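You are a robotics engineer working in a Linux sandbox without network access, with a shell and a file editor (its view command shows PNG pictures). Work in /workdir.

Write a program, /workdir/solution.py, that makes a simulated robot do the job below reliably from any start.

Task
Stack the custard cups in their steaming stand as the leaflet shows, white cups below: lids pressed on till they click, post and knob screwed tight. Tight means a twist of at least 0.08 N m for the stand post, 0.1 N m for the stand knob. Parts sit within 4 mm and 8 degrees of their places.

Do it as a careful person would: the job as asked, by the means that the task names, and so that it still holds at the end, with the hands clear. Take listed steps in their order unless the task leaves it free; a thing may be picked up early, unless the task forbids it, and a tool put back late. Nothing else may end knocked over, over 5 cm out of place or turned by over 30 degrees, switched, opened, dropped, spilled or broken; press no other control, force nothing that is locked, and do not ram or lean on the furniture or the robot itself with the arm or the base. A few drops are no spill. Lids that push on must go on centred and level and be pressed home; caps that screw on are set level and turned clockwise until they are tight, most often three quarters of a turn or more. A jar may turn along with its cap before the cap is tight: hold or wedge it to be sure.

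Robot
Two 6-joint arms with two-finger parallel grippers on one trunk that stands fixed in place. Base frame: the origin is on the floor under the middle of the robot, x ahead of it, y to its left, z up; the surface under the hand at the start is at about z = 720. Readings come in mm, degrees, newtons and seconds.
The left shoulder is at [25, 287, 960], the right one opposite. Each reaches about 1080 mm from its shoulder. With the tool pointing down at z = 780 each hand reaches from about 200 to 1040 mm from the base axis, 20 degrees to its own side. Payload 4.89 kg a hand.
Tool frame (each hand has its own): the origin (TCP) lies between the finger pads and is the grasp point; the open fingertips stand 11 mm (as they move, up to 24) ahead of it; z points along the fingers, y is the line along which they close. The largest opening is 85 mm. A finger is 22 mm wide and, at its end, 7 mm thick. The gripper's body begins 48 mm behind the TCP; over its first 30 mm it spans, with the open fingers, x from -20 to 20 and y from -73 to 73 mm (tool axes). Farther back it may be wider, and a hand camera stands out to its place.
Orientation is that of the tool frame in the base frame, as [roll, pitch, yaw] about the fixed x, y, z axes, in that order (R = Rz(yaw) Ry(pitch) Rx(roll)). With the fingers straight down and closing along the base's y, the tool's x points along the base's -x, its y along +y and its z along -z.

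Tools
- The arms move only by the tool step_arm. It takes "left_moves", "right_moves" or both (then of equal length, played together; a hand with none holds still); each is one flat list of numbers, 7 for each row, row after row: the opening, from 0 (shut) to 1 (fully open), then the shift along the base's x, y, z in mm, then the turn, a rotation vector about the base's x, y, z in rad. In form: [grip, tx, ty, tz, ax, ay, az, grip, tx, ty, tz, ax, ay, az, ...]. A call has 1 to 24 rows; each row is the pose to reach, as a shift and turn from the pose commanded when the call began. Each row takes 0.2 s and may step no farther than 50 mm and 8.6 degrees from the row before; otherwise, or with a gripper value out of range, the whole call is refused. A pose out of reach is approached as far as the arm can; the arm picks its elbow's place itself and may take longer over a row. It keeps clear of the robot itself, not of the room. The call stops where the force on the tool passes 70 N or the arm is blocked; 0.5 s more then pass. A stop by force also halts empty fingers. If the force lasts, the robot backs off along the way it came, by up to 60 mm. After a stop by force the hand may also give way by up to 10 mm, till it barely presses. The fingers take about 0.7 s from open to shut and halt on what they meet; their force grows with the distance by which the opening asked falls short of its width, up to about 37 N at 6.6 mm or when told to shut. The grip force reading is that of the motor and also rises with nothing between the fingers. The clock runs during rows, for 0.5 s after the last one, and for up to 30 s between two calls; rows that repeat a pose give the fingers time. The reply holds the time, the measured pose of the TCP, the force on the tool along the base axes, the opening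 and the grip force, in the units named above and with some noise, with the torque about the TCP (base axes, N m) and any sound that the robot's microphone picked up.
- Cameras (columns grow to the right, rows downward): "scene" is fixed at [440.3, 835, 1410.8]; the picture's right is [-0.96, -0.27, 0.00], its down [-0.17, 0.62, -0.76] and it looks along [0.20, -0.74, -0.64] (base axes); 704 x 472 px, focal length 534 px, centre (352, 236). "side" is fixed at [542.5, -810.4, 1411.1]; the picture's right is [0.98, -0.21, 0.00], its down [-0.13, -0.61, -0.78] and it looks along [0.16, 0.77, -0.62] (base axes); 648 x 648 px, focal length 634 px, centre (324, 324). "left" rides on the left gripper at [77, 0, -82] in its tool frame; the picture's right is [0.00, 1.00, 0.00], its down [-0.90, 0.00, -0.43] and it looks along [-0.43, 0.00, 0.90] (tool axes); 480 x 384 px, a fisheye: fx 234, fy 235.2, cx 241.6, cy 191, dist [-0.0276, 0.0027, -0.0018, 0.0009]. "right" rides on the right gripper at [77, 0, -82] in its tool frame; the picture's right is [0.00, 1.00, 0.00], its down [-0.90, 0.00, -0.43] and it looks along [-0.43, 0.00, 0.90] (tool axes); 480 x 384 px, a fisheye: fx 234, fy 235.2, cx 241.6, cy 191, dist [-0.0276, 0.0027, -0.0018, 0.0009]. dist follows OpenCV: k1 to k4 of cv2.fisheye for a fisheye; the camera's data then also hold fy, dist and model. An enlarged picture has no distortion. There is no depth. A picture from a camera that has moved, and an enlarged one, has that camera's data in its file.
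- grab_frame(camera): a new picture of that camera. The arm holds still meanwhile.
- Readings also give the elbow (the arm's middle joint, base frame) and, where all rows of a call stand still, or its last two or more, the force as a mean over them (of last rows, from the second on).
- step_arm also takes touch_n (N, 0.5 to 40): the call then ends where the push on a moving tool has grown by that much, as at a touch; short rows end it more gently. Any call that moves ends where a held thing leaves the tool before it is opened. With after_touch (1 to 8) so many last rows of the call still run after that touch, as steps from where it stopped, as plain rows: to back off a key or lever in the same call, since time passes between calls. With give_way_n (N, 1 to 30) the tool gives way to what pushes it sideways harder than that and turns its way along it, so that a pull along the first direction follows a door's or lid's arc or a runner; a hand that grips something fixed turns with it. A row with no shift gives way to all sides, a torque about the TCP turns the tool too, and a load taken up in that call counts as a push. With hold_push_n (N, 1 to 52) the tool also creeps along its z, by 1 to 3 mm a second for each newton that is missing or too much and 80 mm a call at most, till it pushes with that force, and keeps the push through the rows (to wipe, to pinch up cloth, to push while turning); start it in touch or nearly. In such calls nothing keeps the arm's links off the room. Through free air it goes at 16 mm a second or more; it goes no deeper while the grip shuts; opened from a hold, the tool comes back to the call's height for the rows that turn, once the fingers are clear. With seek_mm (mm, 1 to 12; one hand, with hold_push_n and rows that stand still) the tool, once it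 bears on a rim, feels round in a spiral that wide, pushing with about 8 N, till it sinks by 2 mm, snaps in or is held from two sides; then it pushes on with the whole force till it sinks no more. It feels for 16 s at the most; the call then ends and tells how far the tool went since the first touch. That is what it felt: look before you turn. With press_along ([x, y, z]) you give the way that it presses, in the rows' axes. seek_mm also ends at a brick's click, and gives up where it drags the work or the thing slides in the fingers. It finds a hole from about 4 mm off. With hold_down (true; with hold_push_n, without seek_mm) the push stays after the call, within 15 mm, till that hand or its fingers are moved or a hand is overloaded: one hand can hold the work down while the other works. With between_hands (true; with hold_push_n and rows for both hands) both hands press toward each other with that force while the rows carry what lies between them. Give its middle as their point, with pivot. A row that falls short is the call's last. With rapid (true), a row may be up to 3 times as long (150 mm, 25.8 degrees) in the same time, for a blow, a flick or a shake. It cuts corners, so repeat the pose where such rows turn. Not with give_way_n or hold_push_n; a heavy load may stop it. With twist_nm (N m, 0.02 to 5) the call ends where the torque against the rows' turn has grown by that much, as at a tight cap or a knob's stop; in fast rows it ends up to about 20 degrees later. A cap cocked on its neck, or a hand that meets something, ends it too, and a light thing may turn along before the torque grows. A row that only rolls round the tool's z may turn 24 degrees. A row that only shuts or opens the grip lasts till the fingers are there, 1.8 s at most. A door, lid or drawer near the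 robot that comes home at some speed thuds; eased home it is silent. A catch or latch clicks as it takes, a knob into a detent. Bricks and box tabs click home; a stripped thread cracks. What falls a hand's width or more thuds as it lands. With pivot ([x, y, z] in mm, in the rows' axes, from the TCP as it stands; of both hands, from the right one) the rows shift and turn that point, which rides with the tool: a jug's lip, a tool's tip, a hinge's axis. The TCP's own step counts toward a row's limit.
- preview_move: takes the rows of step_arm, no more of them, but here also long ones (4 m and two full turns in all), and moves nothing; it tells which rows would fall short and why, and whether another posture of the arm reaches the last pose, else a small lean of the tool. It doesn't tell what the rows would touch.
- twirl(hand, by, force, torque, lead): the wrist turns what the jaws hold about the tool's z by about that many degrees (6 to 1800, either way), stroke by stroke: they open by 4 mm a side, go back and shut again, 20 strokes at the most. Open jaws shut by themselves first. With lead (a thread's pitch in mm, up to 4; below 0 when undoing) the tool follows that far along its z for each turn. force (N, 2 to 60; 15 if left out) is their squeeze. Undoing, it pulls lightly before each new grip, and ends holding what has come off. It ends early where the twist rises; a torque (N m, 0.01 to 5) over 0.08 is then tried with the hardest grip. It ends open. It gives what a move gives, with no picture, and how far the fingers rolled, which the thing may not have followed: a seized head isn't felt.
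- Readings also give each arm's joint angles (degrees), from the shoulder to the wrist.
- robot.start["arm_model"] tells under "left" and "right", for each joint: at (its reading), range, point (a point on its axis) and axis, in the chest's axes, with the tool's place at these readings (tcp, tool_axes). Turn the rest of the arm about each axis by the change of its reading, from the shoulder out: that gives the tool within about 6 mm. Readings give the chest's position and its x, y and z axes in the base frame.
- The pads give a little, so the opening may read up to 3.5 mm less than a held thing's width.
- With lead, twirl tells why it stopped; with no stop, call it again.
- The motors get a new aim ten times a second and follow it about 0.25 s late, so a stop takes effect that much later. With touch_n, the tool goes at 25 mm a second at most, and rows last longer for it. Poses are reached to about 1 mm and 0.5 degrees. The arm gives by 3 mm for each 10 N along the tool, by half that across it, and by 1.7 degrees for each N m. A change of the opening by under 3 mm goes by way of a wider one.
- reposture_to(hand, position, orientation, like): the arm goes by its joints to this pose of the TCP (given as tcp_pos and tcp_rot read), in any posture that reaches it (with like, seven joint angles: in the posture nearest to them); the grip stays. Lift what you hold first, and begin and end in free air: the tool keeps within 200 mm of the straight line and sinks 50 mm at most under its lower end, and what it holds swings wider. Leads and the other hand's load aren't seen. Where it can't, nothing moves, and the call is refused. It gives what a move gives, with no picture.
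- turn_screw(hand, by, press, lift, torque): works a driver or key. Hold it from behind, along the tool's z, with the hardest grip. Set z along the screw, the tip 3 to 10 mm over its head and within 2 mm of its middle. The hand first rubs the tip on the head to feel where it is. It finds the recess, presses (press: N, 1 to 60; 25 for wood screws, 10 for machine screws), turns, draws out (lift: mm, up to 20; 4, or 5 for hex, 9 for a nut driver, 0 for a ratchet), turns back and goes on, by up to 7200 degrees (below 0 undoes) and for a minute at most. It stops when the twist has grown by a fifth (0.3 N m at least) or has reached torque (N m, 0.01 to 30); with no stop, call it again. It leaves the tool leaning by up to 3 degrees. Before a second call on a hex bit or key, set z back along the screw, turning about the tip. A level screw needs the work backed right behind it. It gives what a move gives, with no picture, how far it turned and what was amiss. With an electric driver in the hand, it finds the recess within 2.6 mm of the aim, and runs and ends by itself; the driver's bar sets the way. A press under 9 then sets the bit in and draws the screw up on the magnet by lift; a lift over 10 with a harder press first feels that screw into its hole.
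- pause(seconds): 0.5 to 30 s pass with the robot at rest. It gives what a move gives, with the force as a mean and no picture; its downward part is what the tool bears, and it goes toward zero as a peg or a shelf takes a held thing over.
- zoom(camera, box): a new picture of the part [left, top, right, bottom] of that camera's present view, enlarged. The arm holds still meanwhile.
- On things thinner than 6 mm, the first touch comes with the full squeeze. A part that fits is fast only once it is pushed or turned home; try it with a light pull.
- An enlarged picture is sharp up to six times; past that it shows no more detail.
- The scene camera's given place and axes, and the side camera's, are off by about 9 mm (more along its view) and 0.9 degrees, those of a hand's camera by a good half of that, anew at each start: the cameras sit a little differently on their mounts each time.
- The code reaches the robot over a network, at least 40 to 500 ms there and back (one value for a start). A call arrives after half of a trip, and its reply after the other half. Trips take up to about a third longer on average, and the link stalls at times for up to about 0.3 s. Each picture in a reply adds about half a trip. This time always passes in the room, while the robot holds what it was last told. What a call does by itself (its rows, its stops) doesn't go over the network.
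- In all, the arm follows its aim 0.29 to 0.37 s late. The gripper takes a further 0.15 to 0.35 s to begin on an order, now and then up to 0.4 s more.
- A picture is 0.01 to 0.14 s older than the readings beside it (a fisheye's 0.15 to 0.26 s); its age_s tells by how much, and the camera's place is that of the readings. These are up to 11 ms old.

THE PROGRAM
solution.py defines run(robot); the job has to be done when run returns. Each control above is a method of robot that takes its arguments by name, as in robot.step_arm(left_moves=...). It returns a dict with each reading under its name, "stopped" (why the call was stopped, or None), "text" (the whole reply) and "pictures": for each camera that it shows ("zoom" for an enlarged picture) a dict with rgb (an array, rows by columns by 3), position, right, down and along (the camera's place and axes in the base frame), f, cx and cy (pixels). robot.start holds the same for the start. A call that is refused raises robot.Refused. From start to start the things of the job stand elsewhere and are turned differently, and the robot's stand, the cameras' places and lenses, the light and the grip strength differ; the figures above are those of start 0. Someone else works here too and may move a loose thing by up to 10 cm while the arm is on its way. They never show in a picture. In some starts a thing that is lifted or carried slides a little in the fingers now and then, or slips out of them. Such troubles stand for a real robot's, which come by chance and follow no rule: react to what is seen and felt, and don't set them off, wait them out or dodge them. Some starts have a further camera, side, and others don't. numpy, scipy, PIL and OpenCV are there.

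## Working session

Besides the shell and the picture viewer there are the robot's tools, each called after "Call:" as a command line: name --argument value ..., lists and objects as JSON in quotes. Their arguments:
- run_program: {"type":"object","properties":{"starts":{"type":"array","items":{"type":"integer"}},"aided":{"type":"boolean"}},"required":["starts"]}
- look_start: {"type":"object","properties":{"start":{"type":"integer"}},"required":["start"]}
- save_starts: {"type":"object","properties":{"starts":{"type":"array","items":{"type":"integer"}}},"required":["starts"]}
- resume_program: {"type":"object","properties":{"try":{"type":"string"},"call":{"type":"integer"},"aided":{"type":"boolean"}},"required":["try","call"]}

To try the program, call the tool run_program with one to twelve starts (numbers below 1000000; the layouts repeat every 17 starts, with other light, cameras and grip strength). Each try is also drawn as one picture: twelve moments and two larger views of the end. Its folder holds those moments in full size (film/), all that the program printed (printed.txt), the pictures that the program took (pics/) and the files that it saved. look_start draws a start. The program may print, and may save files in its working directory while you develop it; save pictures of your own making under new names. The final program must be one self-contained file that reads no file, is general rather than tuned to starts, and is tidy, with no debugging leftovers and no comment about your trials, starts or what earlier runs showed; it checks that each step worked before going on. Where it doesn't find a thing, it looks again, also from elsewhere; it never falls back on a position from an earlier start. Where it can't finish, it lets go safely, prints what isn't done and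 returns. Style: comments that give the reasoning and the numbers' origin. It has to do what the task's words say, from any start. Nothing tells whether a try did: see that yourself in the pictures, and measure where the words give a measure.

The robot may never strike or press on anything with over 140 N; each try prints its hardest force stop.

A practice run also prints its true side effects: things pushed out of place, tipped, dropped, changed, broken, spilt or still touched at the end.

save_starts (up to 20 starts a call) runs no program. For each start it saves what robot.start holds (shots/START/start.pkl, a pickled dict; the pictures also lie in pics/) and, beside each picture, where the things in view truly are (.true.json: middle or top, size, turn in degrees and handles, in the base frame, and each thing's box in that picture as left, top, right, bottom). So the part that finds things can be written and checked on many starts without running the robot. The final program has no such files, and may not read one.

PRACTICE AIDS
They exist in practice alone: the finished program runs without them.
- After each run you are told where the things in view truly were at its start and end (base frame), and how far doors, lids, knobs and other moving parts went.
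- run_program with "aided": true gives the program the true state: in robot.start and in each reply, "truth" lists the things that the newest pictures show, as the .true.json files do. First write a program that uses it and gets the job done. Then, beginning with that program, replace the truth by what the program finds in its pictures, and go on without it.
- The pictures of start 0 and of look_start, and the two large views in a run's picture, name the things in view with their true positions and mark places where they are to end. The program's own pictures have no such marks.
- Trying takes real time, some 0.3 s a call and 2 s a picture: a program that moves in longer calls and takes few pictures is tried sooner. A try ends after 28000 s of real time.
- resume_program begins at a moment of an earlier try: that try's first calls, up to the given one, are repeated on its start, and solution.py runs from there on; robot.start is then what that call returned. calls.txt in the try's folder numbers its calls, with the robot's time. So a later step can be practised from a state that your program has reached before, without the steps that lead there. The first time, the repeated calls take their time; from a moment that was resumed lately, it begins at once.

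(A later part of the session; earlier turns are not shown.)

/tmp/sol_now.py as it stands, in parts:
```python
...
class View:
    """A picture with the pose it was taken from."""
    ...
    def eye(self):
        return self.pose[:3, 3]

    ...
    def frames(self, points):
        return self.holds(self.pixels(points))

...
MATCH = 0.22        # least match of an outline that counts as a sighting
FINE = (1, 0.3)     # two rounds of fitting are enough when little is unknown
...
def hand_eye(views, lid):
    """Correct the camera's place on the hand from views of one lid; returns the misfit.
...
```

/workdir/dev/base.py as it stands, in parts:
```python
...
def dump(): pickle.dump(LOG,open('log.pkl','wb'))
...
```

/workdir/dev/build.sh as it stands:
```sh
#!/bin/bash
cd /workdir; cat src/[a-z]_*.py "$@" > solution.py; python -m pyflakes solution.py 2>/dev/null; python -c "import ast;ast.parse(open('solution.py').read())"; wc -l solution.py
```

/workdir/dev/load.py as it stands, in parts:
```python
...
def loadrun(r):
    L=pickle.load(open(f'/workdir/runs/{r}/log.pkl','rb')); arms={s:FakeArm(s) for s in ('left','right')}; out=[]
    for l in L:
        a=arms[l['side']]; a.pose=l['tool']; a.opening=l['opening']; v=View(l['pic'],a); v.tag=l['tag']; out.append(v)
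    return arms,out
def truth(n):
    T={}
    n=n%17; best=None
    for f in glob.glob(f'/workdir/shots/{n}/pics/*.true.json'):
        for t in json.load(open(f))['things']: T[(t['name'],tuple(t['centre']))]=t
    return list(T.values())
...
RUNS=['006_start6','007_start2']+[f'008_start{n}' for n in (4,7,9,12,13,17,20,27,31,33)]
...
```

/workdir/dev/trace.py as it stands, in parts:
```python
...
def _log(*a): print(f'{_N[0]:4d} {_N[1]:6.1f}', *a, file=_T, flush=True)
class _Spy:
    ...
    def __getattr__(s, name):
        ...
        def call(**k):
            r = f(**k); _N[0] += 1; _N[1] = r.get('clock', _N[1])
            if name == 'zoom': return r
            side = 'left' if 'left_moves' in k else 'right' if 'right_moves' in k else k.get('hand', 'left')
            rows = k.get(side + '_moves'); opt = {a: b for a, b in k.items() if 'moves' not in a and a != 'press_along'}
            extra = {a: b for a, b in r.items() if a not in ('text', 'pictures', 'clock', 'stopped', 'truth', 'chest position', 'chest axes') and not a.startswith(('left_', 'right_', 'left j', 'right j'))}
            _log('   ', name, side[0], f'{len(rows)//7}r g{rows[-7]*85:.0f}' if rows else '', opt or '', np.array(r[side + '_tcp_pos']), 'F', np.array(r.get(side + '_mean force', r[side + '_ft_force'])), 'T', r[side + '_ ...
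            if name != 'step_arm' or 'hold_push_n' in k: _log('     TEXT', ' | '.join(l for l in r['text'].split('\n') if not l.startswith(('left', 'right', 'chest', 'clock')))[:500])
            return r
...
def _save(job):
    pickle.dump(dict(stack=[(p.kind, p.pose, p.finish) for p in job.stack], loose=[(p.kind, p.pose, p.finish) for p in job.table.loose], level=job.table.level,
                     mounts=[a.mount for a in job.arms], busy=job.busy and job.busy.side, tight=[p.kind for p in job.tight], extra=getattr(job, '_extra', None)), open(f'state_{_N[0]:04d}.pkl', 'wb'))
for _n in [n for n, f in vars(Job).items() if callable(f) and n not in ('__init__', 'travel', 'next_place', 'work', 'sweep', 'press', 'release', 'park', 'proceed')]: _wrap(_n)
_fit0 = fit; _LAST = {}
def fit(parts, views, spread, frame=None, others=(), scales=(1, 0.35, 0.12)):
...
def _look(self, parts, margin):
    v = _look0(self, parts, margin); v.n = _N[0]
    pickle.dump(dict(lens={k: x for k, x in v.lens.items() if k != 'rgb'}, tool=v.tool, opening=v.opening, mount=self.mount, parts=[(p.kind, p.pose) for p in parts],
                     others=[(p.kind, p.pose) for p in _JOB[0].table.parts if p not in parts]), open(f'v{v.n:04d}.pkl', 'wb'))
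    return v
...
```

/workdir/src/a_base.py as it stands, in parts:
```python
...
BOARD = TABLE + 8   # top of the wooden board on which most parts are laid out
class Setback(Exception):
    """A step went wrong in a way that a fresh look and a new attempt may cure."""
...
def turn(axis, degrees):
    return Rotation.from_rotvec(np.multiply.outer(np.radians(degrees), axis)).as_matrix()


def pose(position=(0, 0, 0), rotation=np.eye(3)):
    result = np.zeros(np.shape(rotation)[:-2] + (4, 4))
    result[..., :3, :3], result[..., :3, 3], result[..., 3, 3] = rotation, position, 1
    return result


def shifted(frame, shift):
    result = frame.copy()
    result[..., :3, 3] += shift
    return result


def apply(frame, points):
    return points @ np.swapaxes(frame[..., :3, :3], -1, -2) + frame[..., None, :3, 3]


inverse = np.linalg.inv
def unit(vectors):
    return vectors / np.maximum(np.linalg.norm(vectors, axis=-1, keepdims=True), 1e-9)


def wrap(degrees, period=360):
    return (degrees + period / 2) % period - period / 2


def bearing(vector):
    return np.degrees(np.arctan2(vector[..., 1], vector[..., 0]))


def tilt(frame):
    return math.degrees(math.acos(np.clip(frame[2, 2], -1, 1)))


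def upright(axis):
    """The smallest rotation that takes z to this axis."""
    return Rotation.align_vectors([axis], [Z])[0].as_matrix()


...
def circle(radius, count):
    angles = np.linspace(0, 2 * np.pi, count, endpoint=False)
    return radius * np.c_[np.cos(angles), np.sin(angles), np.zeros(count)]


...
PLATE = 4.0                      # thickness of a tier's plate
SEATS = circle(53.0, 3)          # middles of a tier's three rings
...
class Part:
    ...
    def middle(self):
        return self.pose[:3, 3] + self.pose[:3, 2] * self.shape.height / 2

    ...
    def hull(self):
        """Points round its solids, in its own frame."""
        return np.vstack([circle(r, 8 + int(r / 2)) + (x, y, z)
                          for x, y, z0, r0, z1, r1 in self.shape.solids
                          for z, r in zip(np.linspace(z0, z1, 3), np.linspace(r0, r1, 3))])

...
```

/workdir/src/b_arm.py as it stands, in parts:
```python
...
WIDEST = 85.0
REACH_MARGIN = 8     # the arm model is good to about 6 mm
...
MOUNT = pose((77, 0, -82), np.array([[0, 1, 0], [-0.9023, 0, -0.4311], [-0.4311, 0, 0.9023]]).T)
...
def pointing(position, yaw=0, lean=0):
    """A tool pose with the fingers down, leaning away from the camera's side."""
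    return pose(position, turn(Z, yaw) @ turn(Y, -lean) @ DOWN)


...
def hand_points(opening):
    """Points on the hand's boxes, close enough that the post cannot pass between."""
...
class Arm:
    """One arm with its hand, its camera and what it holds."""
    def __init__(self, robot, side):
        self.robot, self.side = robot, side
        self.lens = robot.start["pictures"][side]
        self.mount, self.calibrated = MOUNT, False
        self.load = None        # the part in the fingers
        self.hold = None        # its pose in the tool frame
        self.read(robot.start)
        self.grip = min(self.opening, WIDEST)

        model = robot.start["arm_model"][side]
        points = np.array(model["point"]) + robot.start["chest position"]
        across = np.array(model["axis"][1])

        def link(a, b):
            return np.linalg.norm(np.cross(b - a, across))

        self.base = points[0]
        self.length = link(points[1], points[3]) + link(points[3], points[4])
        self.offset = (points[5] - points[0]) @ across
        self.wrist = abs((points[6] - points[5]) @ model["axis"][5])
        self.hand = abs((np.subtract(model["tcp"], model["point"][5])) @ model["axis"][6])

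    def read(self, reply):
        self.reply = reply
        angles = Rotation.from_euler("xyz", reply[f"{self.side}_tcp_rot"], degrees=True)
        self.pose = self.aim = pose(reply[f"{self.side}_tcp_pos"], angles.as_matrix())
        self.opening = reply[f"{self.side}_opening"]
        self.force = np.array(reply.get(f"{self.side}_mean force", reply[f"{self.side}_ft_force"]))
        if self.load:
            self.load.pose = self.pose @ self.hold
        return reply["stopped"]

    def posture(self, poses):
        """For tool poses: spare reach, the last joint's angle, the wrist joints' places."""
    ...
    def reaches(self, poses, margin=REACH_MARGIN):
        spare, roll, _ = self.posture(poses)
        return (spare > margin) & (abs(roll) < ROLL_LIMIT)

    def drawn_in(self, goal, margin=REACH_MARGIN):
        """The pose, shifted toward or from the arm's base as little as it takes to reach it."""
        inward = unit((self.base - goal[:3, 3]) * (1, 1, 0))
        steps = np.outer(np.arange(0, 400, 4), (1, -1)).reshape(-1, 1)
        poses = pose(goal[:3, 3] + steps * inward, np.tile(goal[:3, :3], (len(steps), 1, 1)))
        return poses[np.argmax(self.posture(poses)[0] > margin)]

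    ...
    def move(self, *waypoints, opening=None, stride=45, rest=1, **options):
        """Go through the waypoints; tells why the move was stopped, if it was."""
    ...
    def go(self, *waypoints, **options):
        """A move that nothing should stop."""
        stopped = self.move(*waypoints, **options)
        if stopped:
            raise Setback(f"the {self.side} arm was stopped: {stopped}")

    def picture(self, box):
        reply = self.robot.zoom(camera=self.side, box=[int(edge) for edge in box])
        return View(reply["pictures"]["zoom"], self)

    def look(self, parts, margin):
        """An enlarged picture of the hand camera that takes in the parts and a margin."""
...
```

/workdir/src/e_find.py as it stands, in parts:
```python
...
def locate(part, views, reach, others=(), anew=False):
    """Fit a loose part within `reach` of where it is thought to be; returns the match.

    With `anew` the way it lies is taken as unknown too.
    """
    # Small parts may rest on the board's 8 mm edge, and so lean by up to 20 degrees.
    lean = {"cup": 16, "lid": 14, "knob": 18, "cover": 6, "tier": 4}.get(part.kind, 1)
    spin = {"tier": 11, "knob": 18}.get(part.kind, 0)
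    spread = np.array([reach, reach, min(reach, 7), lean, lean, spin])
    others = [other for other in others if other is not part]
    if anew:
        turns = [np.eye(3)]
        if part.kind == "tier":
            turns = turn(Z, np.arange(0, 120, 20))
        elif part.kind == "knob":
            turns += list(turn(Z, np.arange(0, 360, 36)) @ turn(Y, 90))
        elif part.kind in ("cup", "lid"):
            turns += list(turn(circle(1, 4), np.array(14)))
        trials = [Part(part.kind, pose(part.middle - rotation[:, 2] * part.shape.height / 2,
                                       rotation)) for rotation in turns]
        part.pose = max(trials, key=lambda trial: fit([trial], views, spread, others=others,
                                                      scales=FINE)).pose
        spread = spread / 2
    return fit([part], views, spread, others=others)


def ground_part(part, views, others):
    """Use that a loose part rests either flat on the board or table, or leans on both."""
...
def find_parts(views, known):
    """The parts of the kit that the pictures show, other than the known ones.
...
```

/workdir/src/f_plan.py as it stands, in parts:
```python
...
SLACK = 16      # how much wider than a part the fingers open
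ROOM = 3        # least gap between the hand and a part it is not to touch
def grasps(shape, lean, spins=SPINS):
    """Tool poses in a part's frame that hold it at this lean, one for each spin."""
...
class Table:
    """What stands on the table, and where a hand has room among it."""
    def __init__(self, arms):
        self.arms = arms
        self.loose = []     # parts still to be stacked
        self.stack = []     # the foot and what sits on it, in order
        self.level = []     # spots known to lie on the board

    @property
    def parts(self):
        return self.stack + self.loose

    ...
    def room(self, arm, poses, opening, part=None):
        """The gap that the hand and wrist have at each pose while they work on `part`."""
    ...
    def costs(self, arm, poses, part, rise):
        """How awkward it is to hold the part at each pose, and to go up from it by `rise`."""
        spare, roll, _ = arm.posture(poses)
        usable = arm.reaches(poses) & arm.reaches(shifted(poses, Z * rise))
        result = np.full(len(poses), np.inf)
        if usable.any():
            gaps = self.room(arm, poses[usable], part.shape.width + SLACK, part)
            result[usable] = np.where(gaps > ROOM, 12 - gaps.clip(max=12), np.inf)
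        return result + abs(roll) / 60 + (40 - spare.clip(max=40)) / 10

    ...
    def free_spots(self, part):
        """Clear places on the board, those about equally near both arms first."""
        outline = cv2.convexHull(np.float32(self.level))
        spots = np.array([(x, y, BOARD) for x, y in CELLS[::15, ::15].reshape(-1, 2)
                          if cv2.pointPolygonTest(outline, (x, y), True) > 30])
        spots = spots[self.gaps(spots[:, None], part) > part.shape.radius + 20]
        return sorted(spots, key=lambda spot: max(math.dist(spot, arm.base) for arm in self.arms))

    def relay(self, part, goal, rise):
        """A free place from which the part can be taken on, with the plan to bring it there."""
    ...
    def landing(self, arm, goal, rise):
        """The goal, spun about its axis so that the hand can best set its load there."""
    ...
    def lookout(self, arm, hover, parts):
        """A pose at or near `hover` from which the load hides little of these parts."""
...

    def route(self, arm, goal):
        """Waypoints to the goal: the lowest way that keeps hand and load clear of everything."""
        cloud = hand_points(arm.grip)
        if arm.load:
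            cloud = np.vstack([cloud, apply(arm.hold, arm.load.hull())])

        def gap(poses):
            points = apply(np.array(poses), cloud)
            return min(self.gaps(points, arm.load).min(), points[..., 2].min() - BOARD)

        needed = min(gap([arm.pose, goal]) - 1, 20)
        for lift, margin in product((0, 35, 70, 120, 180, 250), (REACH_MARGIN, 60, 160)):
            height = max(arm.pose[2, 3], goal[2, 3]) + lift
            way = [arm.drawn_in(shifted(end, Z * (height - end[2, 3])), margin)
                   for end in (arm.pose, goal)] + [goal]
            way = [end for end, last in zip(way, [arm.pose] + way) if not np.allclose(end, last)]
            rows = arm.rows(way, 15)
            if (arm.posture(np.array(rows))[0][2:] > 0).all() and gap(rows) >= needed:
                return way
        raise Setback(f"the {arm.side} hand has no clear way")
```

```bash
cd /workdir && python - <<'EOF'
p='src/f_plan.py'; s=open(p).read()
old=s[s.index('    def route(self'):]
new='''    def route(self, arm, goal):
        """Waypoints to the goal: the lowest way that keeps hand and load clear of everything."""
        cloud = hand_points(arm.grip)
        if arm.load:
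            cloud = np.vstack([cloud, apply(arm.hold, arm.load.hull())])
        ends = np.array([arm.aim, goal])
        for lift, margin in product((0, 35, 70, 120, 180, 250), (REACH_MARGIN, 60, 160)):
            height = ends[:, 2, 3].max() + lift
            way = [arm.drawn_in(shifted(end, Z * (height - end[2, 3])), margin) for end in ends]
            way = [end for end, last in zip([*way, goal], [arm.aim, *way])
                   if not np.allclose(end, last)]
            rows = np.array([arm.aim, *arm.rows(way or [goal], 15)])
            points = apply(rows, cloud)
            gaps = np.minimum(self.gaps(points, arm.load), points[..., 2].min(-1) - BOARD)
            # The ends may lie close to things; away from them a gap of 20 mm is kept.
            away = np.linalg.norm(rows[:, None, :2, 3] - ends[:, :2, 3], axis=2)
            needed = (gaps[[0, -1]].clip(max=ROOM) - 1 + away / 2).min(1).clip(max=20)
            if (gaps >= needed).all() and (arm.posture(rows)[0][3:] > 0).all():
                return way
        raise Setback(f"the {arm.side} hand has no clear way")
'''
s=s.replace(old,new)
s=s.replace('''        self.level = []     # spots known to lie on the board
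''','''        self.level = []     # spots known to lie on the board
        self.mishaps = []   # tool poses at which something went wrong
''')
s=s.replace('''        return result + abs(roll) / 60''','''        for mishap in self.mishaps:     # try a grasp that differs by 25 degrees or more
            near = np.linalg.norm(poses[:, :3, 3] - mishap[:3, 3], axis=1) < 40
            result += 6 * (near & (abs(poses[:, :3, 1] @ mishap[:3, 1]) > 0.9))
        return result + abs(roll) / 60''')
open(p,'w').write(s)

p='src/e_find.py'; s=open(p).read()
s=s.replace('''        turns = [np.eye(3)]
        if part.kind == "tier":
            turns = turn(Z, np.arange(0, 120, 20))
        elif part.kind == "knob":
            turns += list(turn(Z, np.arange(0, 360, 36)) @ turn(Y, 90))
        elif part.kind in ("cup", "lid"):
            turns += list(turn(circle(1, 4), np.array(14)))
''','''        turns = [part.pose[:3, :3]]
        if part.kind == "tier":
            turns = turns[0] @ turn(Z, np.arange(-60, 60, 20))
        elif part.kind == "knob":
            turns += [np.eye(3), *turn(Z, np.arange(0, 360, 36)) @ turn(Y, 90)]
        elif part.kind in ("cup", "lid"):
            turns += [np.eye(3), *turn(circle(1, 4), np.array(14))]
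''')
open(p,'w').write(s)

p='src/b_arm.py'; s=open(p).read()
s=s.replace('''        self.hold = None        # its pose in the tool frame
''','''        self.hold = None        # its pose in the tool frame
        self.clicked = False    # whether a click was heard since this was last reset
''')
s=s.replace('''        if self.load:
            self.load.pose = self.pose @ self.hold
        return reply["stopped"]
''','''        self.clicked |= "click" in reply["text"]
        if self.load and self.opening < self.load.shape.width - 5.5:
            lost, self.load = self.load, None
            raise Setback(f"the {lost.name} slipped out of the fingers")
        if self.load:
            self.load.pose = self.pose @ self.hold
        return reply["stopped"]
''')
open(p,'w').write(s)
EOF
cat > src/g_job.py <<'EOF'


# ------------------------------------------------------------------- the job

ORDER = ["pierced foot", "post", "tier", *["white cup"] * 3, *["yellow lid"] * 3,
         "tier", *["brown cup"] * 3, *["teal lid"] * 3, "cover", "knob"]
# Twist asked for: the task's 0.08 and 0.1, and more than the sensor's noise on top.
TWIST = {"post": 0.14, "knob": 0.17}
PITCH = 1.0     # of the M6 threads
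TOUCH = 4       # a touch that stands clear of the force sensor's noise
PATIENCE = 3    # attempts at one step before the job is given up


class Job:
    def __init__(self, robot):
        self.robot = robot
        self.arms = [Arm(robot, side) for side in ("left", "right")]
        self.table = Table(self.arms)
        self.stack = self.table.stack
        self.busy = None        # the arm that is over the table; the other is parked
        self.fast = set()       # parts that have clicked home or are screwed tight

    # ---- moving about

    def park(self, arm):
        home = pointing((500, math.copysign(560, arm.base[1]), 1080))
        arm.go(*self.table.route(arm, home), rest=0)

    def travel(self, arm, goal, opening=None, **options):
        if self.busy not in (arm, None):
            self.park(self.busy)
        self.busy = arm
        if opening is not None:
            arm.grip = opening
        # A load is carried at 150 mm/s, so that it doesn't swing.
        arm.go(*self.table.route(arm, goal), stride=30 if arm.load else 45, **options)

    def rise(self, arm, height, **options):
        arm.go(arm.drawn_in(shifted(arm.aim, Z * height)), **options)

    # ---- finding things

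    def sweep(self, centre, back, offsets):
        """Wide pictures from 340 mm above the table, half of them with each hand."""
        views = []
        if self.busy and self.busy.base[1] * offsets[0] < 0:
            offsets = offsets[::-1]
        for offset in offsets:
            arm = max(self.arms, key=lambda arm: arm.base[1] * offset)
            spot = pointing((centre[0] - back, centre[1] + offset, 1060), lean=10)
            self.travel(arm, arm.drawn_in(spot), opening=WIDEST)
            views.append(arm.picture((110, 30, 374, 270)))      # all that is above the fingers
        return views

    def survey(self):
        """Find every part that is not yet stacked, looking again from elsewhere if need be."""
        if self.stack:
            centre = self.stack[0].middle
        else:   # the fixed camera is too coarse for the small parts, but shows where to look
            glimpsed = find_parts([View(self.robot.start["pictures"]["scene"])], [])
            discs = [part.middle for part in glimpsed if part.kind in ("foot", "tier")]
            centre = np.mean(discs, axis=0) if discs else (800, 0)
        if len(self.stack) == 1:
            self.stack.clear()      # the bare foot is as loose as anything
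        found, self.views = [], []
        for back, offsets in ((140, (-390, -130, 130, 390)), (260, (460, 200, -40, -300, -540)),
                              (30, (-460, -200, 60, 320))):
            views = self.sweep(centre, back, offsets)
            self.views += views
            found += find_parts(views, self.stack + found)
            centre = next((part.middle for part in self.stack + found if part.kind == "foot"), centre)
            if len(self.stack + found) == len(ORDER):
                break
        self.stack += [part for part in found if part.kind == "foot"]
        self.table.loose = [part for part in found if part.kind != "foot"]
        if not self.stack:
            raise Setback("the stand's foot was not found")

    def calibrate(self, arm):
        """Look at one lid from six sides and distances to learn where the camera sits."""
        def lookouts(lid):
            facing = bearing(lid.middle - arm.base)
            for distance, yaw, lean, aside in ((200, 0, 0, 110), (110, 0, 25, 0), (110, 65, -15, 0),
                                               (70, 65, 0, 0), (70, -65, 0, 0), (130, -65, 0, -80)):
                aimed = pointing(lid.middle, facing + yaw, lean)
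                spot = aimed @ pose((0, aside, -distance))
                if arm.reaches(spot) and self.table.room(arm, spot[None], WIDEST)[0] > 12:
                    yield spot

        lids = [part for part in self.table.loose if part.kind == "lid"]
        if not lids:
            raise Setback("no lid was found")
        lid = min(lids, key=lambda lid: abs(math.dist(lid.middle, arm.base) - 650)
                  + 10 * tilt(lid.pose) - 500 * len(list(lookouts(lid))))
        views = []
        for spot in lookouts(lid):
            self.travel(arm, spot, rest=2)
            views.append(arm.look([lid], 18))
        if len(views) < 4 or hand_eye(views, lid) > 0.8:
            arm.mount = MOUNT
            raise Setback(f"the {lid.name} did not stay where it was seen")
        arm.calibrated = True

    def chart(self):
        """With both cameras calibrated, place the parts anew and note where the board is."""
        for part in self.table.parts if len(self.stack) == 1 else self.table.loose:
            locate(part, [view for view in self.views if view.frames(part.middle)], 9, self.table.parts)
        foot = self.stack[0]
        foot.pose = pose((*foot.pose[:2, 3], BOARD))
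        self.table.level += [part.middle[:2] for part in self.table.parts if part.kind != "knob"
                             and part.middle[2] - part.shape.height / 2 > BOARD - 3]

    def top_tier(self):
        """The uppermost tier with the cups and lids on it; together they can turn on the post."""
        tiers = [index for index, part in enumerate(self.stack) if part.kind == "tier"]
        return self.stack[tiers[-1]:tiers[-1] + 7] if tiers else []

    def sight_stand(self, arm, support):
        """Measure where the stand is, and in it the part that takes the next one."""
        views, others, tier = [arm.look(self.stack, 10)], self.table.parts, self.top_tier()
        match = fit(self.stack, views, (8, 8, 0, 0, 0, 4 * bool(tier)), self.stack[0].pose, others)
        if tier:    # it has a little play on the post, as a cup has in its ring
            match = max(match, fit(tier, views, (1, 1, 0, 0, 0, 8), tier[0].pose, others))
        if match < MATCH:
            raise Setback("the stand is not where it was")
        if support.kind == "cup":
            fit([support], views, (2, 2, 0, 0, 0, 0), others=others, scales=FINE)

    # ---- taking and setting down

    def close_in(self, part, plan):
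        """Bring the open fingers round the part, looking twice on the way.

        Returns False if it lies so differently that the grasp has to be chosen anew.
        """
        arm, shape, before = plan.arm, part.shape, part.pose
        tool = part.pose @ grasps(shape, plan.lean, plan.spin)
        # Come straight down, as far as that is possible between the fingers.
        up = unit(Z - tool[:3, 1] * tool[2, 1])
        clear = apply(part.pose, part.hull())[:, 2].max() - tool[2, 3] + 36
        self.travel(arm, arm.drawn_in(shifted(tool, up * (clear + 50))), opening=shape.width + SLACK)
        views = [arm.look([part], 14)]
        if locate(part, views, 10, self.table.parts, anew=True) < MATCH:
            raise Setback(f"the {part.name} is not where it was seen")
        turned = np.degrees(np.arccos(np.clip(before[:3, 2] @ part.pose[:3, 2], -1, 1)))
        if turned > 5 or math.dist(before[:3, 3], part.pose[:3, 3]) > 6:
            return False

        def grasp():
            spin = bearing(-tool[:3, 1] @ part.pose[:3, :3]) + 90
            return part.pose @ grasps(shape, plan.lean, spin)

        arm.go(shifted(grasp(), up * clear))
        views.append(arm.look([part], 8))
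        if locate(Part(part.kind, part.pose), views[1:], 3, set(self.table.parts) - {part}) < MATCH:
            raise Setback(f"the {part.name} is not where it was seen")
        locate(part, views, 2, self.table.parts)
        ground_part(part, views, self.table.parts)
        if arm.move(shifted(grasp(), up * (clear - 10)), grasp(), touch_n=TOUCH):
            raise Setback(f"the fingers met something on their way round the {part.name}")
        return True

    def grip(self, arm, part):
        """Shut the fingers on the part, and check by their opening that they have it."""
        arm.go(opening=part.shape.width - 8, rest=3)
        if not -4 < arm.opening - part.shape.width < 2:
            raise Setback(f"the fingers did not close on the {part.name}")
        hold = inverse(arm.pose) @ part.pose
        hold[1, 3] -= (hold @ (0, 0, part.shape.grip, 1))[1]    # they have centred it
        arm.load, arm.hold = part, hold

    def sight_load(self, arm):
        """Measure how the part sits in the fingers; it may have slid or swung."""
        part, views = arm.load, [arm.look([arm.load], 10)]
        if part.kind == "tier":     # its tube has flats, and may roll onto one of them
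            seen = Part("tier", part.pose)
            locate(seen, views, 3, anew=True)
            part.pose = part.pose @ pose(rotation=turn(Z, bearing(seen.pose[:3, 0] @ part.pose[:3, :3])))
        axis, across = part.pose[:3, 2], arm.pose[:3, 1]
        frame = pose(part.pose[:3, 3] + axis * part.shape.grip,
                     np.c_[np.cross(across, axis), unit(across - axis * (across @ axis)), axis])
        if fit([part], views, (5, 0.7, 5, 1.5, 10, 3 * (part.kind == "tier")), frame) < MATCH:
            raise Setback(f"the {part.name} is not in the fingers as it was")
        arm.hold = inverse(arm.pose) @ part.pose

    def carry(self, arm, goal, height, **options):
        """Bring the load this high above the goal."""
        return arm.move(shifted(goal, Z * height) @ inverse(arm.hold), **options)

    def lower(self, arm, goal):
        """Lower the load until it bears on something; returns how far above the goal it is then."""
        for _ in range(5):      # rubbing along the post may count as a touch too
            before = arm.load.pose[2, 3] - goal[2, 3]
            stopped = self.carry(arm, goal, -3, touch_n=TOUCH)
            if stopped and "as was asked" not in stopped:
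                raise Setback(f"the {arm.side} arm was stopped: {stopped}")
            above = arm.load.pose[2, 3] - goal[2, 3]
            if above < 2 or before - above < 1.5:
                break
        return above

    def press(self, arm, force, **options):
        arm.move(rest=5, hold_push_n=force, press_along=[0, 0, -1], **options)

    def release(self, arm, rise):
        part, arm.load = arm.load, None
        arm.go(opening=part.shape.width + SLACK, rest=2)
        self.rise(arm, rise)

    def set_down(self, arm, goal):
        """Put the load on a free spot."""
        goal = goal @ pose(rotation=turn(Z, self.table.landing(arm, goal, 40)))
        self.travel(arm, shifted(goal, Z * 55) @ inverse(arm.hold))
        self.sight_load(arm)
        arm.go(shifted(goal, Z * 8) @ inverse(arm.hold))
        self.lower(arm, goal)
        self.release(arm, 50)

    def take(self, candidates, goal, rise):
        """Pick up the handiest of the candidates for this goal, by way of a free spot if need be."""
        for _ in range(6):
            plans = [(self.table.plan(part, goal, rise), part) for part in candidates]
            direct = [(plan, part) for plan, part in plans if plan]
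            if direct:
                stop, (plan, part) = None, min(direct, key=lambda option: option[0].cost)
            else:
                part = candidates[0]
                stop, plan = self.table.relay(part, goal, rise)
            if self.close_in(part, plan):
                arm = plan.arm
                self.grip(arm, part)
                arm.go(shifted(arm.aim, Z * 30), stride=15)
                if stop is None:
                    return arm
                self.set_down(arm, stop)
        raise Setback(f"the {candidates[0].name} could not be picked up")

    # ---- the steps of the leaflet

    @property
    def stand_arm(self):
        return min(self.arms, key=lambda arm: math.dist(arm.base, self.stack[0].middle))

    def next_place(self):
        """The part that carries the next one, the place for that, and from how high it is guided."""
        kind = ORDER[len(self.stack)].split()[-1]
        foot, post, tier = self.stack[0], self.stack[:2][-1], self.top_tier()
        if kind == "post":
            return foot, foot.pose @ pose(Z * 16.1), 12
        if kind == "cup":
            return tier[0], tier[0].pose @ pose(SEATS[3 - len(tier)] + Z * PLATE), 9
        if kind == "lid":
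            return tier[-3], tier[-3].pose @ pose(Z * 33), 9
        if kind == "knob":
            return post, post.pose @ pose(Z * 130), 13
        # One ring faces the robot; that keeps the other two from being right behind the post.
        height, facing = post.pose[2, 3], 180 + wrap(bearing(self.stand_arm.base - foot.middle) - 180) / 3
        if tier:
            height, facing = tier[0].pose[2, 3] + 56, bearing(tier[0].pose[:3, 0])
        return post, pose((*post.pose[:2, 3], height), turn(Z, facing)), post.pose[2, 3] + 143 - height

    def draw_foot_near(self):
        """Slide the foot toward the nearer arm if that can hardly reach over it upright."""
        foot, arm = self.stack[0], self.stand_arm

        def spare(spot):
            return arm.posture(pointing((*spot[:2], BOARD + 185)))[0]

        if spare(foot.middle) > 25:
            return
        # At most 40 mm, so that it stays within the 5 cm that the task allows.
        shifts = np.vstack([circle(radius, 24) for radius in range(0, 41, 5)])
        rim = foot.pose[:3, 3] + circle(foot.shape.radius, 60)
        shifts = shifts[self.table.gaps(rim + shifts[:, None], foot) > 4]
        if not len(shifts):
            return
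        shift = max(shifts, key=lambda shift: min(spare(foot.middle + shift), 35) - np.linalg.norm(shift) / 20)
        plan = self.table.plan(foot, shifted(foot.pose, shift), 30)
        if plan and self.close_in(foot, plan):
            self.grip(plan.arm, foot)
            plan.arm.go(shifted(plan.arm.aim, shift), stride=6)
            self.release(plan.arm, 60)

    def seat(self, arm, goal, guided):
        """Lower the load onto its place and press it home; tells whether it went."""
        part = arm.load
        arm.go(shifted(goal, Z * (guided + 5)) @ inverse(arm.hold))
        above = self.lower(arm, goal)
        if part.kind == "lid":
            arm.clicked = False
            for force in (12, 22, 32):
                self.press(arm, force)
                if arm.clicked:
                    self.fast.add(part)
                    break
            return arm.clicked or part.pose[2, 3] - goal[2, 3] < 3
        if part.kind in TWIST:      # it sinks to where the threads meet, 3 mm short of home
            self.press(arm, 8)
            if part.pose[2, 3] - goal[2, 3] > 6:
                self.press(arm, 8, seek_mm=3)
            return part.pose[2, 3] - goal[2, 3] < 6
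        if above > 3 and part.kind != "cup":
            self.press(arm, 8, seek_mm=3)
            goal = pose((*part.pose[:2, 3], goal[2, 3]), goal[:3, :3])
            above = self.lower(arm, goal)
        if above < 3 and part.kind == "tier":
            self.sight_load(arm)
            if abs(bearing(part.pose[:3, 0] @ goal[:3, :3])) > 2.5:
                arm.go(shifted(goal, Z * 2) @ inverse(arm.hold))
                above = self.lower(arm, goal)
        return above < 3

    def stack_next(self):
        name = ORDER[len(self.stack)]
        candidates = [part for part in self.table.loose if part.name == name]
        if not candidates:
            raise Setback(f"no {name} was found")
        support, goal, guided = self.next_place()
        rise = guided + 25
        arm = self.take(candidates, goal, rise)
        part = arm.load
        for _ in range(3):
            spin = pose(rotation=turn(Z, self.table.landing(arm, goal, rise)))
            hover = arm.drawn_in(shifted(goal @ spin, Z * (guided + 45)) @ inverse(arm.hold))
            self.travel(arm, self.table.lookout(arm, hover, self.stack))
            self.sight_stand(arm, support)
            if not np.allclose(arm.pose, hover, atol=5):
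                self.travel(arm, hover)
            self.sight_load(arm)
            goal = self.next_place()[1]
            if self.seat(arm, goal @ spin, guided):
                break
            arm.go(shifted(arm.aim, Z * (goal[2, 3] + rise - part.pose[2, 3])), stride=15)
        else:
            raise Setback(f"the {name} would not go into its place")
        self.release(arm, guided + 55)
        self.check(arm, part, goal)
        self.table.loose.remove(part)
        self.stack.append(part)

    def check(self, arm, part, goal):
        """See that the part, now let go, sits in its place, and take it as sitting there."""
        part.pose = goal
        match = locate(part, [arm.look([part], 10)], 4, self.stack, part.kind == "tier")
        spin = bearing(part.pose[:3, 0]) if part.kind == "tier" else 0
        if match < MATCH * 0.5 or math.dist(part.middle, Part(part.kind, goal).middle) > 7 or tilt(part.pose) > 8:
            raise Setback(f"the {part.name} does not sit in its place")
        part.pose = pose((*(part.pose if part.kind == "cup" else goal)[:2, 3], goal[2, 3]), turn(Z, spin))

    def screw(self, part):
        """Turn the post or the knob clockwise until the wrist feels it tight."""
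        arm, shape = self.stand_arm, part.shape
        holds = grasps(shape, 0)
        hold = holds[abs(arm.posture(part.pose @ holds)[1]).argmin()]
        self.travel(arm, arm.drawn_in(shifted(part.pose @ hold, Z * 75)), opening=shape.width + SLACK)
        self.sight_stand(arm, part)
        tool = shifted(part.pose @ hold, Z * 3)
        arm.go(shifted(tool, Z * (shape.height - shape.grip + shape.bite + 4)))
        if arm.move(tool, touch_n=TOUCH):
            raise Setback(f"the fingers met something on their way round the {part.name}")
        for _ in range(3):      # one call turns for about a minute
            stopped = arm.read(self.robot.twirl(hand=arm.side, by=1800, force=20,
                                                torque=TWIST[part.kind], lead=PITCH))
            if stopped:
                break
        arm.go(opening=shape.width + SLACK)
        self.rise(arm, 70)
        if not stopped or "twist" not in stopped:
            raise Setback(f"the {part.name} did not come tight")
        self.check(arm, part, part.pose)
        self.fast.add(part)

    # ---- the whole

    def free_hand(self):
        """After a setback: put down what the hand holds, and get it out from among the parts."""
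        arm = self.busy
        if arm is None:
            return
        self.table.mishaps.append(arm.pose)
        if arm.load:
            self.rise(arm, 40, stride=15)
            self.set_down(arm, pose(self.table.free_spots(arm.load)[0]))
        else:
            arm.go(opening=arm.opening + 10, rest=2)
            self.rise(arm, 60)

    def proceed(self):
        self.survey()
        for arm in sorted(self.arms, key=lambda arm: arm is not self.busy):
            if not arm.calibrated:
                self.calibrate(arm)
        self.chart()
        if len(self.stack) == 1:
            self.draw_foot_near()
        while True:
            top = self.stack[-1]
            if top.kind in TWIST and top not in self.fast:
                self.screw(top)
            elif len(self.stack) < len(ORDER):
                self.stack_next()
            else:
                return

    def work(self):
        for arm in self.arms:
            self.park(arm)
        setbacks = []
        while setbacks.count(len(self.stack)) < PATIENCE:
            try:
                self.free_hand()
                self.proceed()
                break
            except (Setback, self.robot.Refused) as setback:
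                setbacks.append(len(self.stack))
                print(f"setback at {len(self.stack)}: {setback}"[:150])
        self.park(self.busy)


def run(robot):
    Job(robot).work()
EOF
python - <<'EOF'
p='/workdir/dev/trace.py'; s=open(p).read()
s=s.replace("tight=[p.kind for p in job.tight]","fast=[job.stack.index(p) for p in job.fast if p in job.stack]")
s=s.replace("'park', 'proceed')","'park', 'proceed', 'rise', 'carry', 'top_tier')")
s=s.replace("if name != 'step_arm' or 'hold_push_n' in k: _log(","if 'click' in r['text'] or 'sound' in r['text']: _log(")
s=s.replace("r['stopped'] or '', extra or '')","(r['stopped'] or '').replace('the force on the tool changed by as much as was asked', 'TOUCH').split('; the commanded')[0], extra or '')")
s=s.replace("pickle.dump(dict(lens=","pickle.dump(dict(side=self.side, lens=")
open(p,'w').write(s)
EOF
dev/build.sh dev/trace.py; python - <<'EOF'
import pickle
s=pickle.load(open('/workdir/shots/1/start.pkl','rb')); print(s['text'][:1500]); print(list(s))
EOF
```

```text
1455 solution.py
clock: 0.0
left_tcp_pos: [598.0, 238.4, 1043.2]
left_tcp_rot: [180.0, 0.0, -179.9]
left_ft_force: [-0.5, -0.4, 0.5]
left_wrist_torque: [0.02, 0.0, 0.02]
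left_opening: 85.2
left_gripper_force: 0.0
left_joint angles: [5.0, 9.7, 0.0, 94.2, 103.9, 90.0, 5.1]
left_elbow: [129.8, 408.5, 1378.4]
right_tcp_pos: [652.8, -300.1, 1068.7]
right_tcp_rot: [180.0, 0.0, 180.0]
right_ft_force: [-0.8, -1.4, -0.3]
right_wrist_torque: [-0.03, -0.01, 0.01]
right_opening: 85.0
right_gripper_force: 0.1
right_joint angles: [-1.4, 14.0, 0.0, 85.1, 99.1, 90.0, -1.4]
right_elbow: [162.0, -416.6, 1371.6]
chest position: [-0.2, -0.1, 959.8]
chest axes: [[1.0, 0.0004, 0.0], [-0.0004, 1.0, 0.0], [0.0, 0.0, 1.0]]
['stopped', 'text', 'clock', 'left_tcp_pos', 'left_tcp_rot', 'left_ft_force', 'left_wrist_torque', 'left_opening', 'left_gripper_force', 'left_joint angles', 'left_elbow', 'right_tcp_pos', 'right_tcp_rot', 'right_ft_force', 'right_wrist_torque', 'right_opening', 'right_gripper_force', 'right_joint angles', 'right_elbow', 'chest position', 'chest axes', 'pictures', 'arm_model']
```

```bash
cd /workdir && cat dev/t_plan.py; ls /tmp/*.pkl
```

```text
exec(open('/workdir/dev/load.py').read())
M=pickle.load(open('/tmp/mounts.pkl','rb'))
NM={'stand foot':('foot','pierced'),'cup tier':('tier',''),'vanilla custard cup':('cup','white'),'chocolate custard cup':('cup','brown'),'drip cover':('cover',''),'stand post':('post',''),'cup lid':('lid','')}
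for n in map(int,sys.argv[1:]):
    robot=types.SimpleNamespace(start=pickle.load(open(f'/workdir/shots/{n}/start.pkl','rb')))
    arms=[Arm(robot,s) for s in ('left','right')]; T=Table(arms); lids=0
    for t in truth(n):
        k,f=NM[t['name']]
        if k=='lid': f='yellow' if lids<3 else 'teal'; lids+=1
        c=np.array(t['centre']); h={'foot':28,'tier':56,'cup':42,'cover':18,'post':143,'lid':12}[k]
        p=Part(k,pose(c-(0,0,h/2),turn(Z,t['yaw']+270)),f)
        (T.stack if k=='foot' else T.loose).append(p)
    T.level=[p.pose[:2,3] for p in T.parts if p.pose[2,3]>727]
    F=T.stack[0].pose[:3,3]; out=[]; t0=time.time()
    def at(z,xy=(0,0,0)): return pose(F+(0,0,z),turn(Z,180))@pose(xy)
    steps=[('post',at(16.5),40)]
    for z,c,l in ((14,'white','yellow'),(70,'brown','teal')):
        steps+=[('tier',at(z),170-z)]+[(c+' cup',at(z+2.5,s),50) for s in SEATS[::-1]]+[(l+' lid',at(z+35,s),30) for s in SEATS[::-1]]
    steps+=[('cover',at(126),45)]
    for name,g,rise in steps:
        ps=[p for p in T.loose if p.name==name]
        if not ps: continue
        pl=[(T.plan(p,g,rise),p) for p in ps]; ok=[x for x in pl if x[0]]; s=name[:1]+name[-3:][0]+':' if ' ' in name else name+':'
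        if ok: plan,p=min(ok,key=lambda x:x[0].cost)
        else:
            p=ps[0]
            try:
                spot,plan=T.relay(p,g,rise); s+=f'{plan.arm.side[0]}{plan.lean}>'; p.pose=spot; plan=T.plan(p,g,rise)
            except Setback: plan=None
        s+=f'{plan.arm.side[0]}{plan.lean}/{plan.cost:.0f}' if plan else 'FAIL'
        T.loose.remove(p); p.pose=g; T.stack.append(p); out.append(s)
    print(n,' '.join(out),round(time.time()-t0))
/tmp/f_006_start6.pkl
/tmp/f_007_start2.pkl
/tmp/f_008_start12.pkl
/tmp/f_008_start13.pkl
/tmp/f_008_start17.pkl
/tmp/f_008_start20.pkl
/tmp/f_008_start27.pkl
/tmp/f_008_start31.pkl
/tmp/f_008_start33.pkl
/tmp/f_008_start4.pkl
/tmp/f_008_start7.pkl
/tmp/f_008_start9.pkl
/tmp/mounts.pkl
/tmp/obs.pkl
```

```bash
cd /workdir && cat > dev/mk_layouts.py <<'EOF'
exec(open('/workdir/dev/load.py').read())
L={}
for f in glob.glob('/tmp/f_*.pkl'):
    d=pickle.load(open(f,'rb')); n=int(f.split('start')[1][:-4])%17
    L[n]=[(p.kind,p.pose,p.finish) if isinstance(p,Part) else p for p in d]
for f in sorted(glob.glob('/workdir/runs/*/state_*.pkl')):
    d=pickle.load(open(f,'rb')); n=int(f.split('start')[1].split('/')[0])%17
    if len(d['stack'])==1 and len(d['loose'])==17 and n not in L: L[n]=d['stack']+d['loose']
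print(sorted(L)); print(L[0][0])
pickle.dump(L,open('/workdir/dev/layouts.pkl','wb'))
for n in sorted(L):
    print(n,[(p[0],p[1][:3,3].round().tolist(),round(tilt(p[1]))) for p in L[n] if p[0]=='knob'])
EOF
python dev/mk_layouts.py
```

```text
[0, 1, 2, 3, 4, 5, 6, 7, 9, 10, 12, 13, 14, 16]
('tier', array([[  0.52,  -0.86,  -0.01, 837.26],
       [  0.86,   0.52,   0.02, 257.7 ],
       [ -0.01,  -0.02,   1.  , 727.46],
       [  0.  ,   0.  ,   0.  ,   1.  ]]), '', True)
0 [('knob', [938.0, -359.0, 731.0], 14), ('knob', [691.0, -402.0, 729.0], 14), ('knob', [852.0, -407.0, 721.0], 10)]
1 [('knob', [820.0, -371.0, 732.0], 29)]
2 [('knob', [836.0, -365.0, 733.0], 7), ('knob', [1083.0, 197.0, 734.0], 9), ('knob', [1136.0, 156.0, 734.0], 6)]
3 [('knob', [842.0, -342.0, 728.0], 16), ('knob', [1058.0, 204.0, 724.0], 4), ('knob', [704.0, -12.0, 727.0], 13)]
4 [('knob', [703.0, -205.0, 730.0], 1), ('knob', [823.0, -306.0, 731.0], 8), ('knob', [751.0, 232.0, 728.0], 5)]
5 [('knob', [706.0, -268.0, 726.0], 14)]
6 [('knob', [455.0, -139.0, 728.0], 8), ('knob', [767.0, 260.0, 731.0], 13), ('knob', [373.0, 375.0, 728.0], 8)]
7 [('knob', [1137.0, 289.0, 733.0], 7), ('knob', [870.0, -370.0, 729.0], 16), ('knob', [773.0, 137.0, 727.0], 7)]
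9 [('knob', [819.0, -161.0, 728.0], 2), ('knob', [1122.0, 300.0, 732.0], 13), ('knob', [1108.0, 94.0, 731.0], 13)]
10 [('knob', [920.0, -258.0, 721.0], 13), ('knob', [769.0, 315.0, 727.0], 1), ('knob', [767.0, 400.0, 727.0], 4)]
12 [('knob', [955.0, -270.0, 724.0], 12), ('knob', [698.0, 185.0, 727.0], 9), ('knob', [795.0, -273.0, 731.0], 10)]
13 [('knob', [929.0, -351.0, 730.0], 10), ('knob', [851.0, -433.0, 719.0], 4), ('knob', [1057.0, -95.0, 732.0], 13)]
14 [('knob', [1008.0, 187.0, 729.0], 9), ('knob', [1010.0, -330.0, 729.0], 18), ('knob', [701.0, -346.0, 730.0], 5)]
16 [('knob', [690.0, -175.0, 723.0], 9), ('knob', [964.0, 255.0, 729.0], 7), ('knob', [614.0, 149.0, 727.0], 10)]
```

```bash
cd /workdir && cat > dev/t_find.py <<'EOF'
exec(open('/workdir/dev/load.py').read())
NM={'stand foot':'foot','cup tier':'tier','vanilla custard cup':'cup','chocolate custard cup':'cup','drip cover':'cover','stand post':'post','cup lid':'lid'}
for r in RUNS[int(sys.argv[1])::2]:
    arms,V=loadrun(r); V=[v for v in V if v.tag.startswith('s')][:4]; n=int(r.split('start')[1]); t0=time.time()
    F=find_parts(V,[]); T=truth(n); err=[]
    for t in T:
        err.append(min([math.dist(p.middle,t['centre']) for p in F if p.kind==NM[t['name']]],default=99))
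    print(r,len(F),'worst',round(max(err),1),'minq',round(min(p.quality for p in F),2),[(p.middle.round(),round(p.quality,2)) for p in F if p.kind=='knob'],round(time.time()-t0))
    pickle.dump([(p.kind,p.pose,p.finish) for p in F],open(f'/tmp/f_{r}.pkl','wb'))
EOF
python - <<'EOF'
import pickle; print([l['tag'] for l in pickle.load(open('/workdir/runs/008_start4/log.pkl','rb'))])
EOF
(python dev/t_find.py 0 > /tmp/o0 2>&1 &) ; python dev/t_find.py 1; sleep 5; cat /tmp/o0
```

```text
['survey', 'survey', ('cal', array([673.,   9., 734.])), ('cal', array([673.,   9., 734.])), ('cal', array([673.,   9., 734.])), ('cal', array([673.,   9., 734.])), ('cal', array([673.,   9., 734.])), ('cal', array([673.,   9., 734.])), 'survey', 'survey', ('cal', array([673., 223., 734.])), ('cal', array([673., 223., 734.])), ('cal', array([673., 223., 734.])), ('cal', array([673., 223., 734.])), ('cal', array([673., 223., 734.])), ('cal', array([673., 223., 734.]))]
Traceback (most recent call last):
  File "/workdir/dev/t_find.py", line 4, in <module>
    arms,V=loadrun(r); V=[v for v in V if v.tag.startswith('s')][:4]; n=int(r.split('start')[1]); t0=time.time()
                                          ^^^^^^^^^^^^^^^^
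AttributeError: 'tuple' object has no attribute 'startswith'Traceback (most recent call last):
  File "/workdir/dev/t_find.py", line 4, in <module>
    arms,V=loadrun(r); V=[v for v in V if v.tag.startswith('s')][:4]; n=int(r.split('start')[1]); t0=time.time()
                                          ^^^^^^^^^^^^^^^^
AttributeError: 'tuple' object has no attribute 'startswith'
```

```bash
cd /workdir && sed -i "s/v.tag.startswith('s')/v.tag=='survey'/" dev/t_find.py; (python dev/t_find.py 0 > /tmp/o0 2>&1 &) ; python dev/t_find.py 1; sleep 8; cat /tmp/o0
```

```text
007_start2 18 worst 9.0 minq 0.31 [(array([ 837., -366.,  748.]), 0.38)] 13
008_start7 18 worst 9.3 minq 0.32 [(array([ 867., -367.,  743.]), 0.47)] 12
008_start12 18 worst 11.4 minq 0.27 [(array([ 952., -269.,  738.]), 0.28)] 12
008_start17 18 worst 10.5 minq 0.28 [(array([ 937., -363.,  745.]), 0.28)] 13
008_start27 18 worst 8.7 minq 0.31 [(array([ 917., -256.,  735.]), 0.32)] 13
008_start33 18 worst 13.8 minq 0.3 [(array([ 692., -176.,  737.]), 0.37)] 13
006_start6 18 worst 7.0 minq 0.31 [(array([ 457., -140.,  742.]), 0.36)] 14
008_start4 18 worst 11.4 minq 0.27 [(array([ 703., -205.,  744.]), 0.4)] 12
008_start9 18 worst 8.6 minq 0.34 [(array([ 819., -161.,  742.]), 0.4)] 12
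008_start13 18 worst 10.8 minq 0.33 [(array([ 931., -352.,  744.]), 0.42)] 13
008_start20 18 worst 6.8 minq 0.27 [(array([ 838., -342.,  741.]), 0.27)] 13
008_start31 18 worst 8.3 minq 0.26 [(array([1006., -332.,  743.]), 0.26)] 13
```

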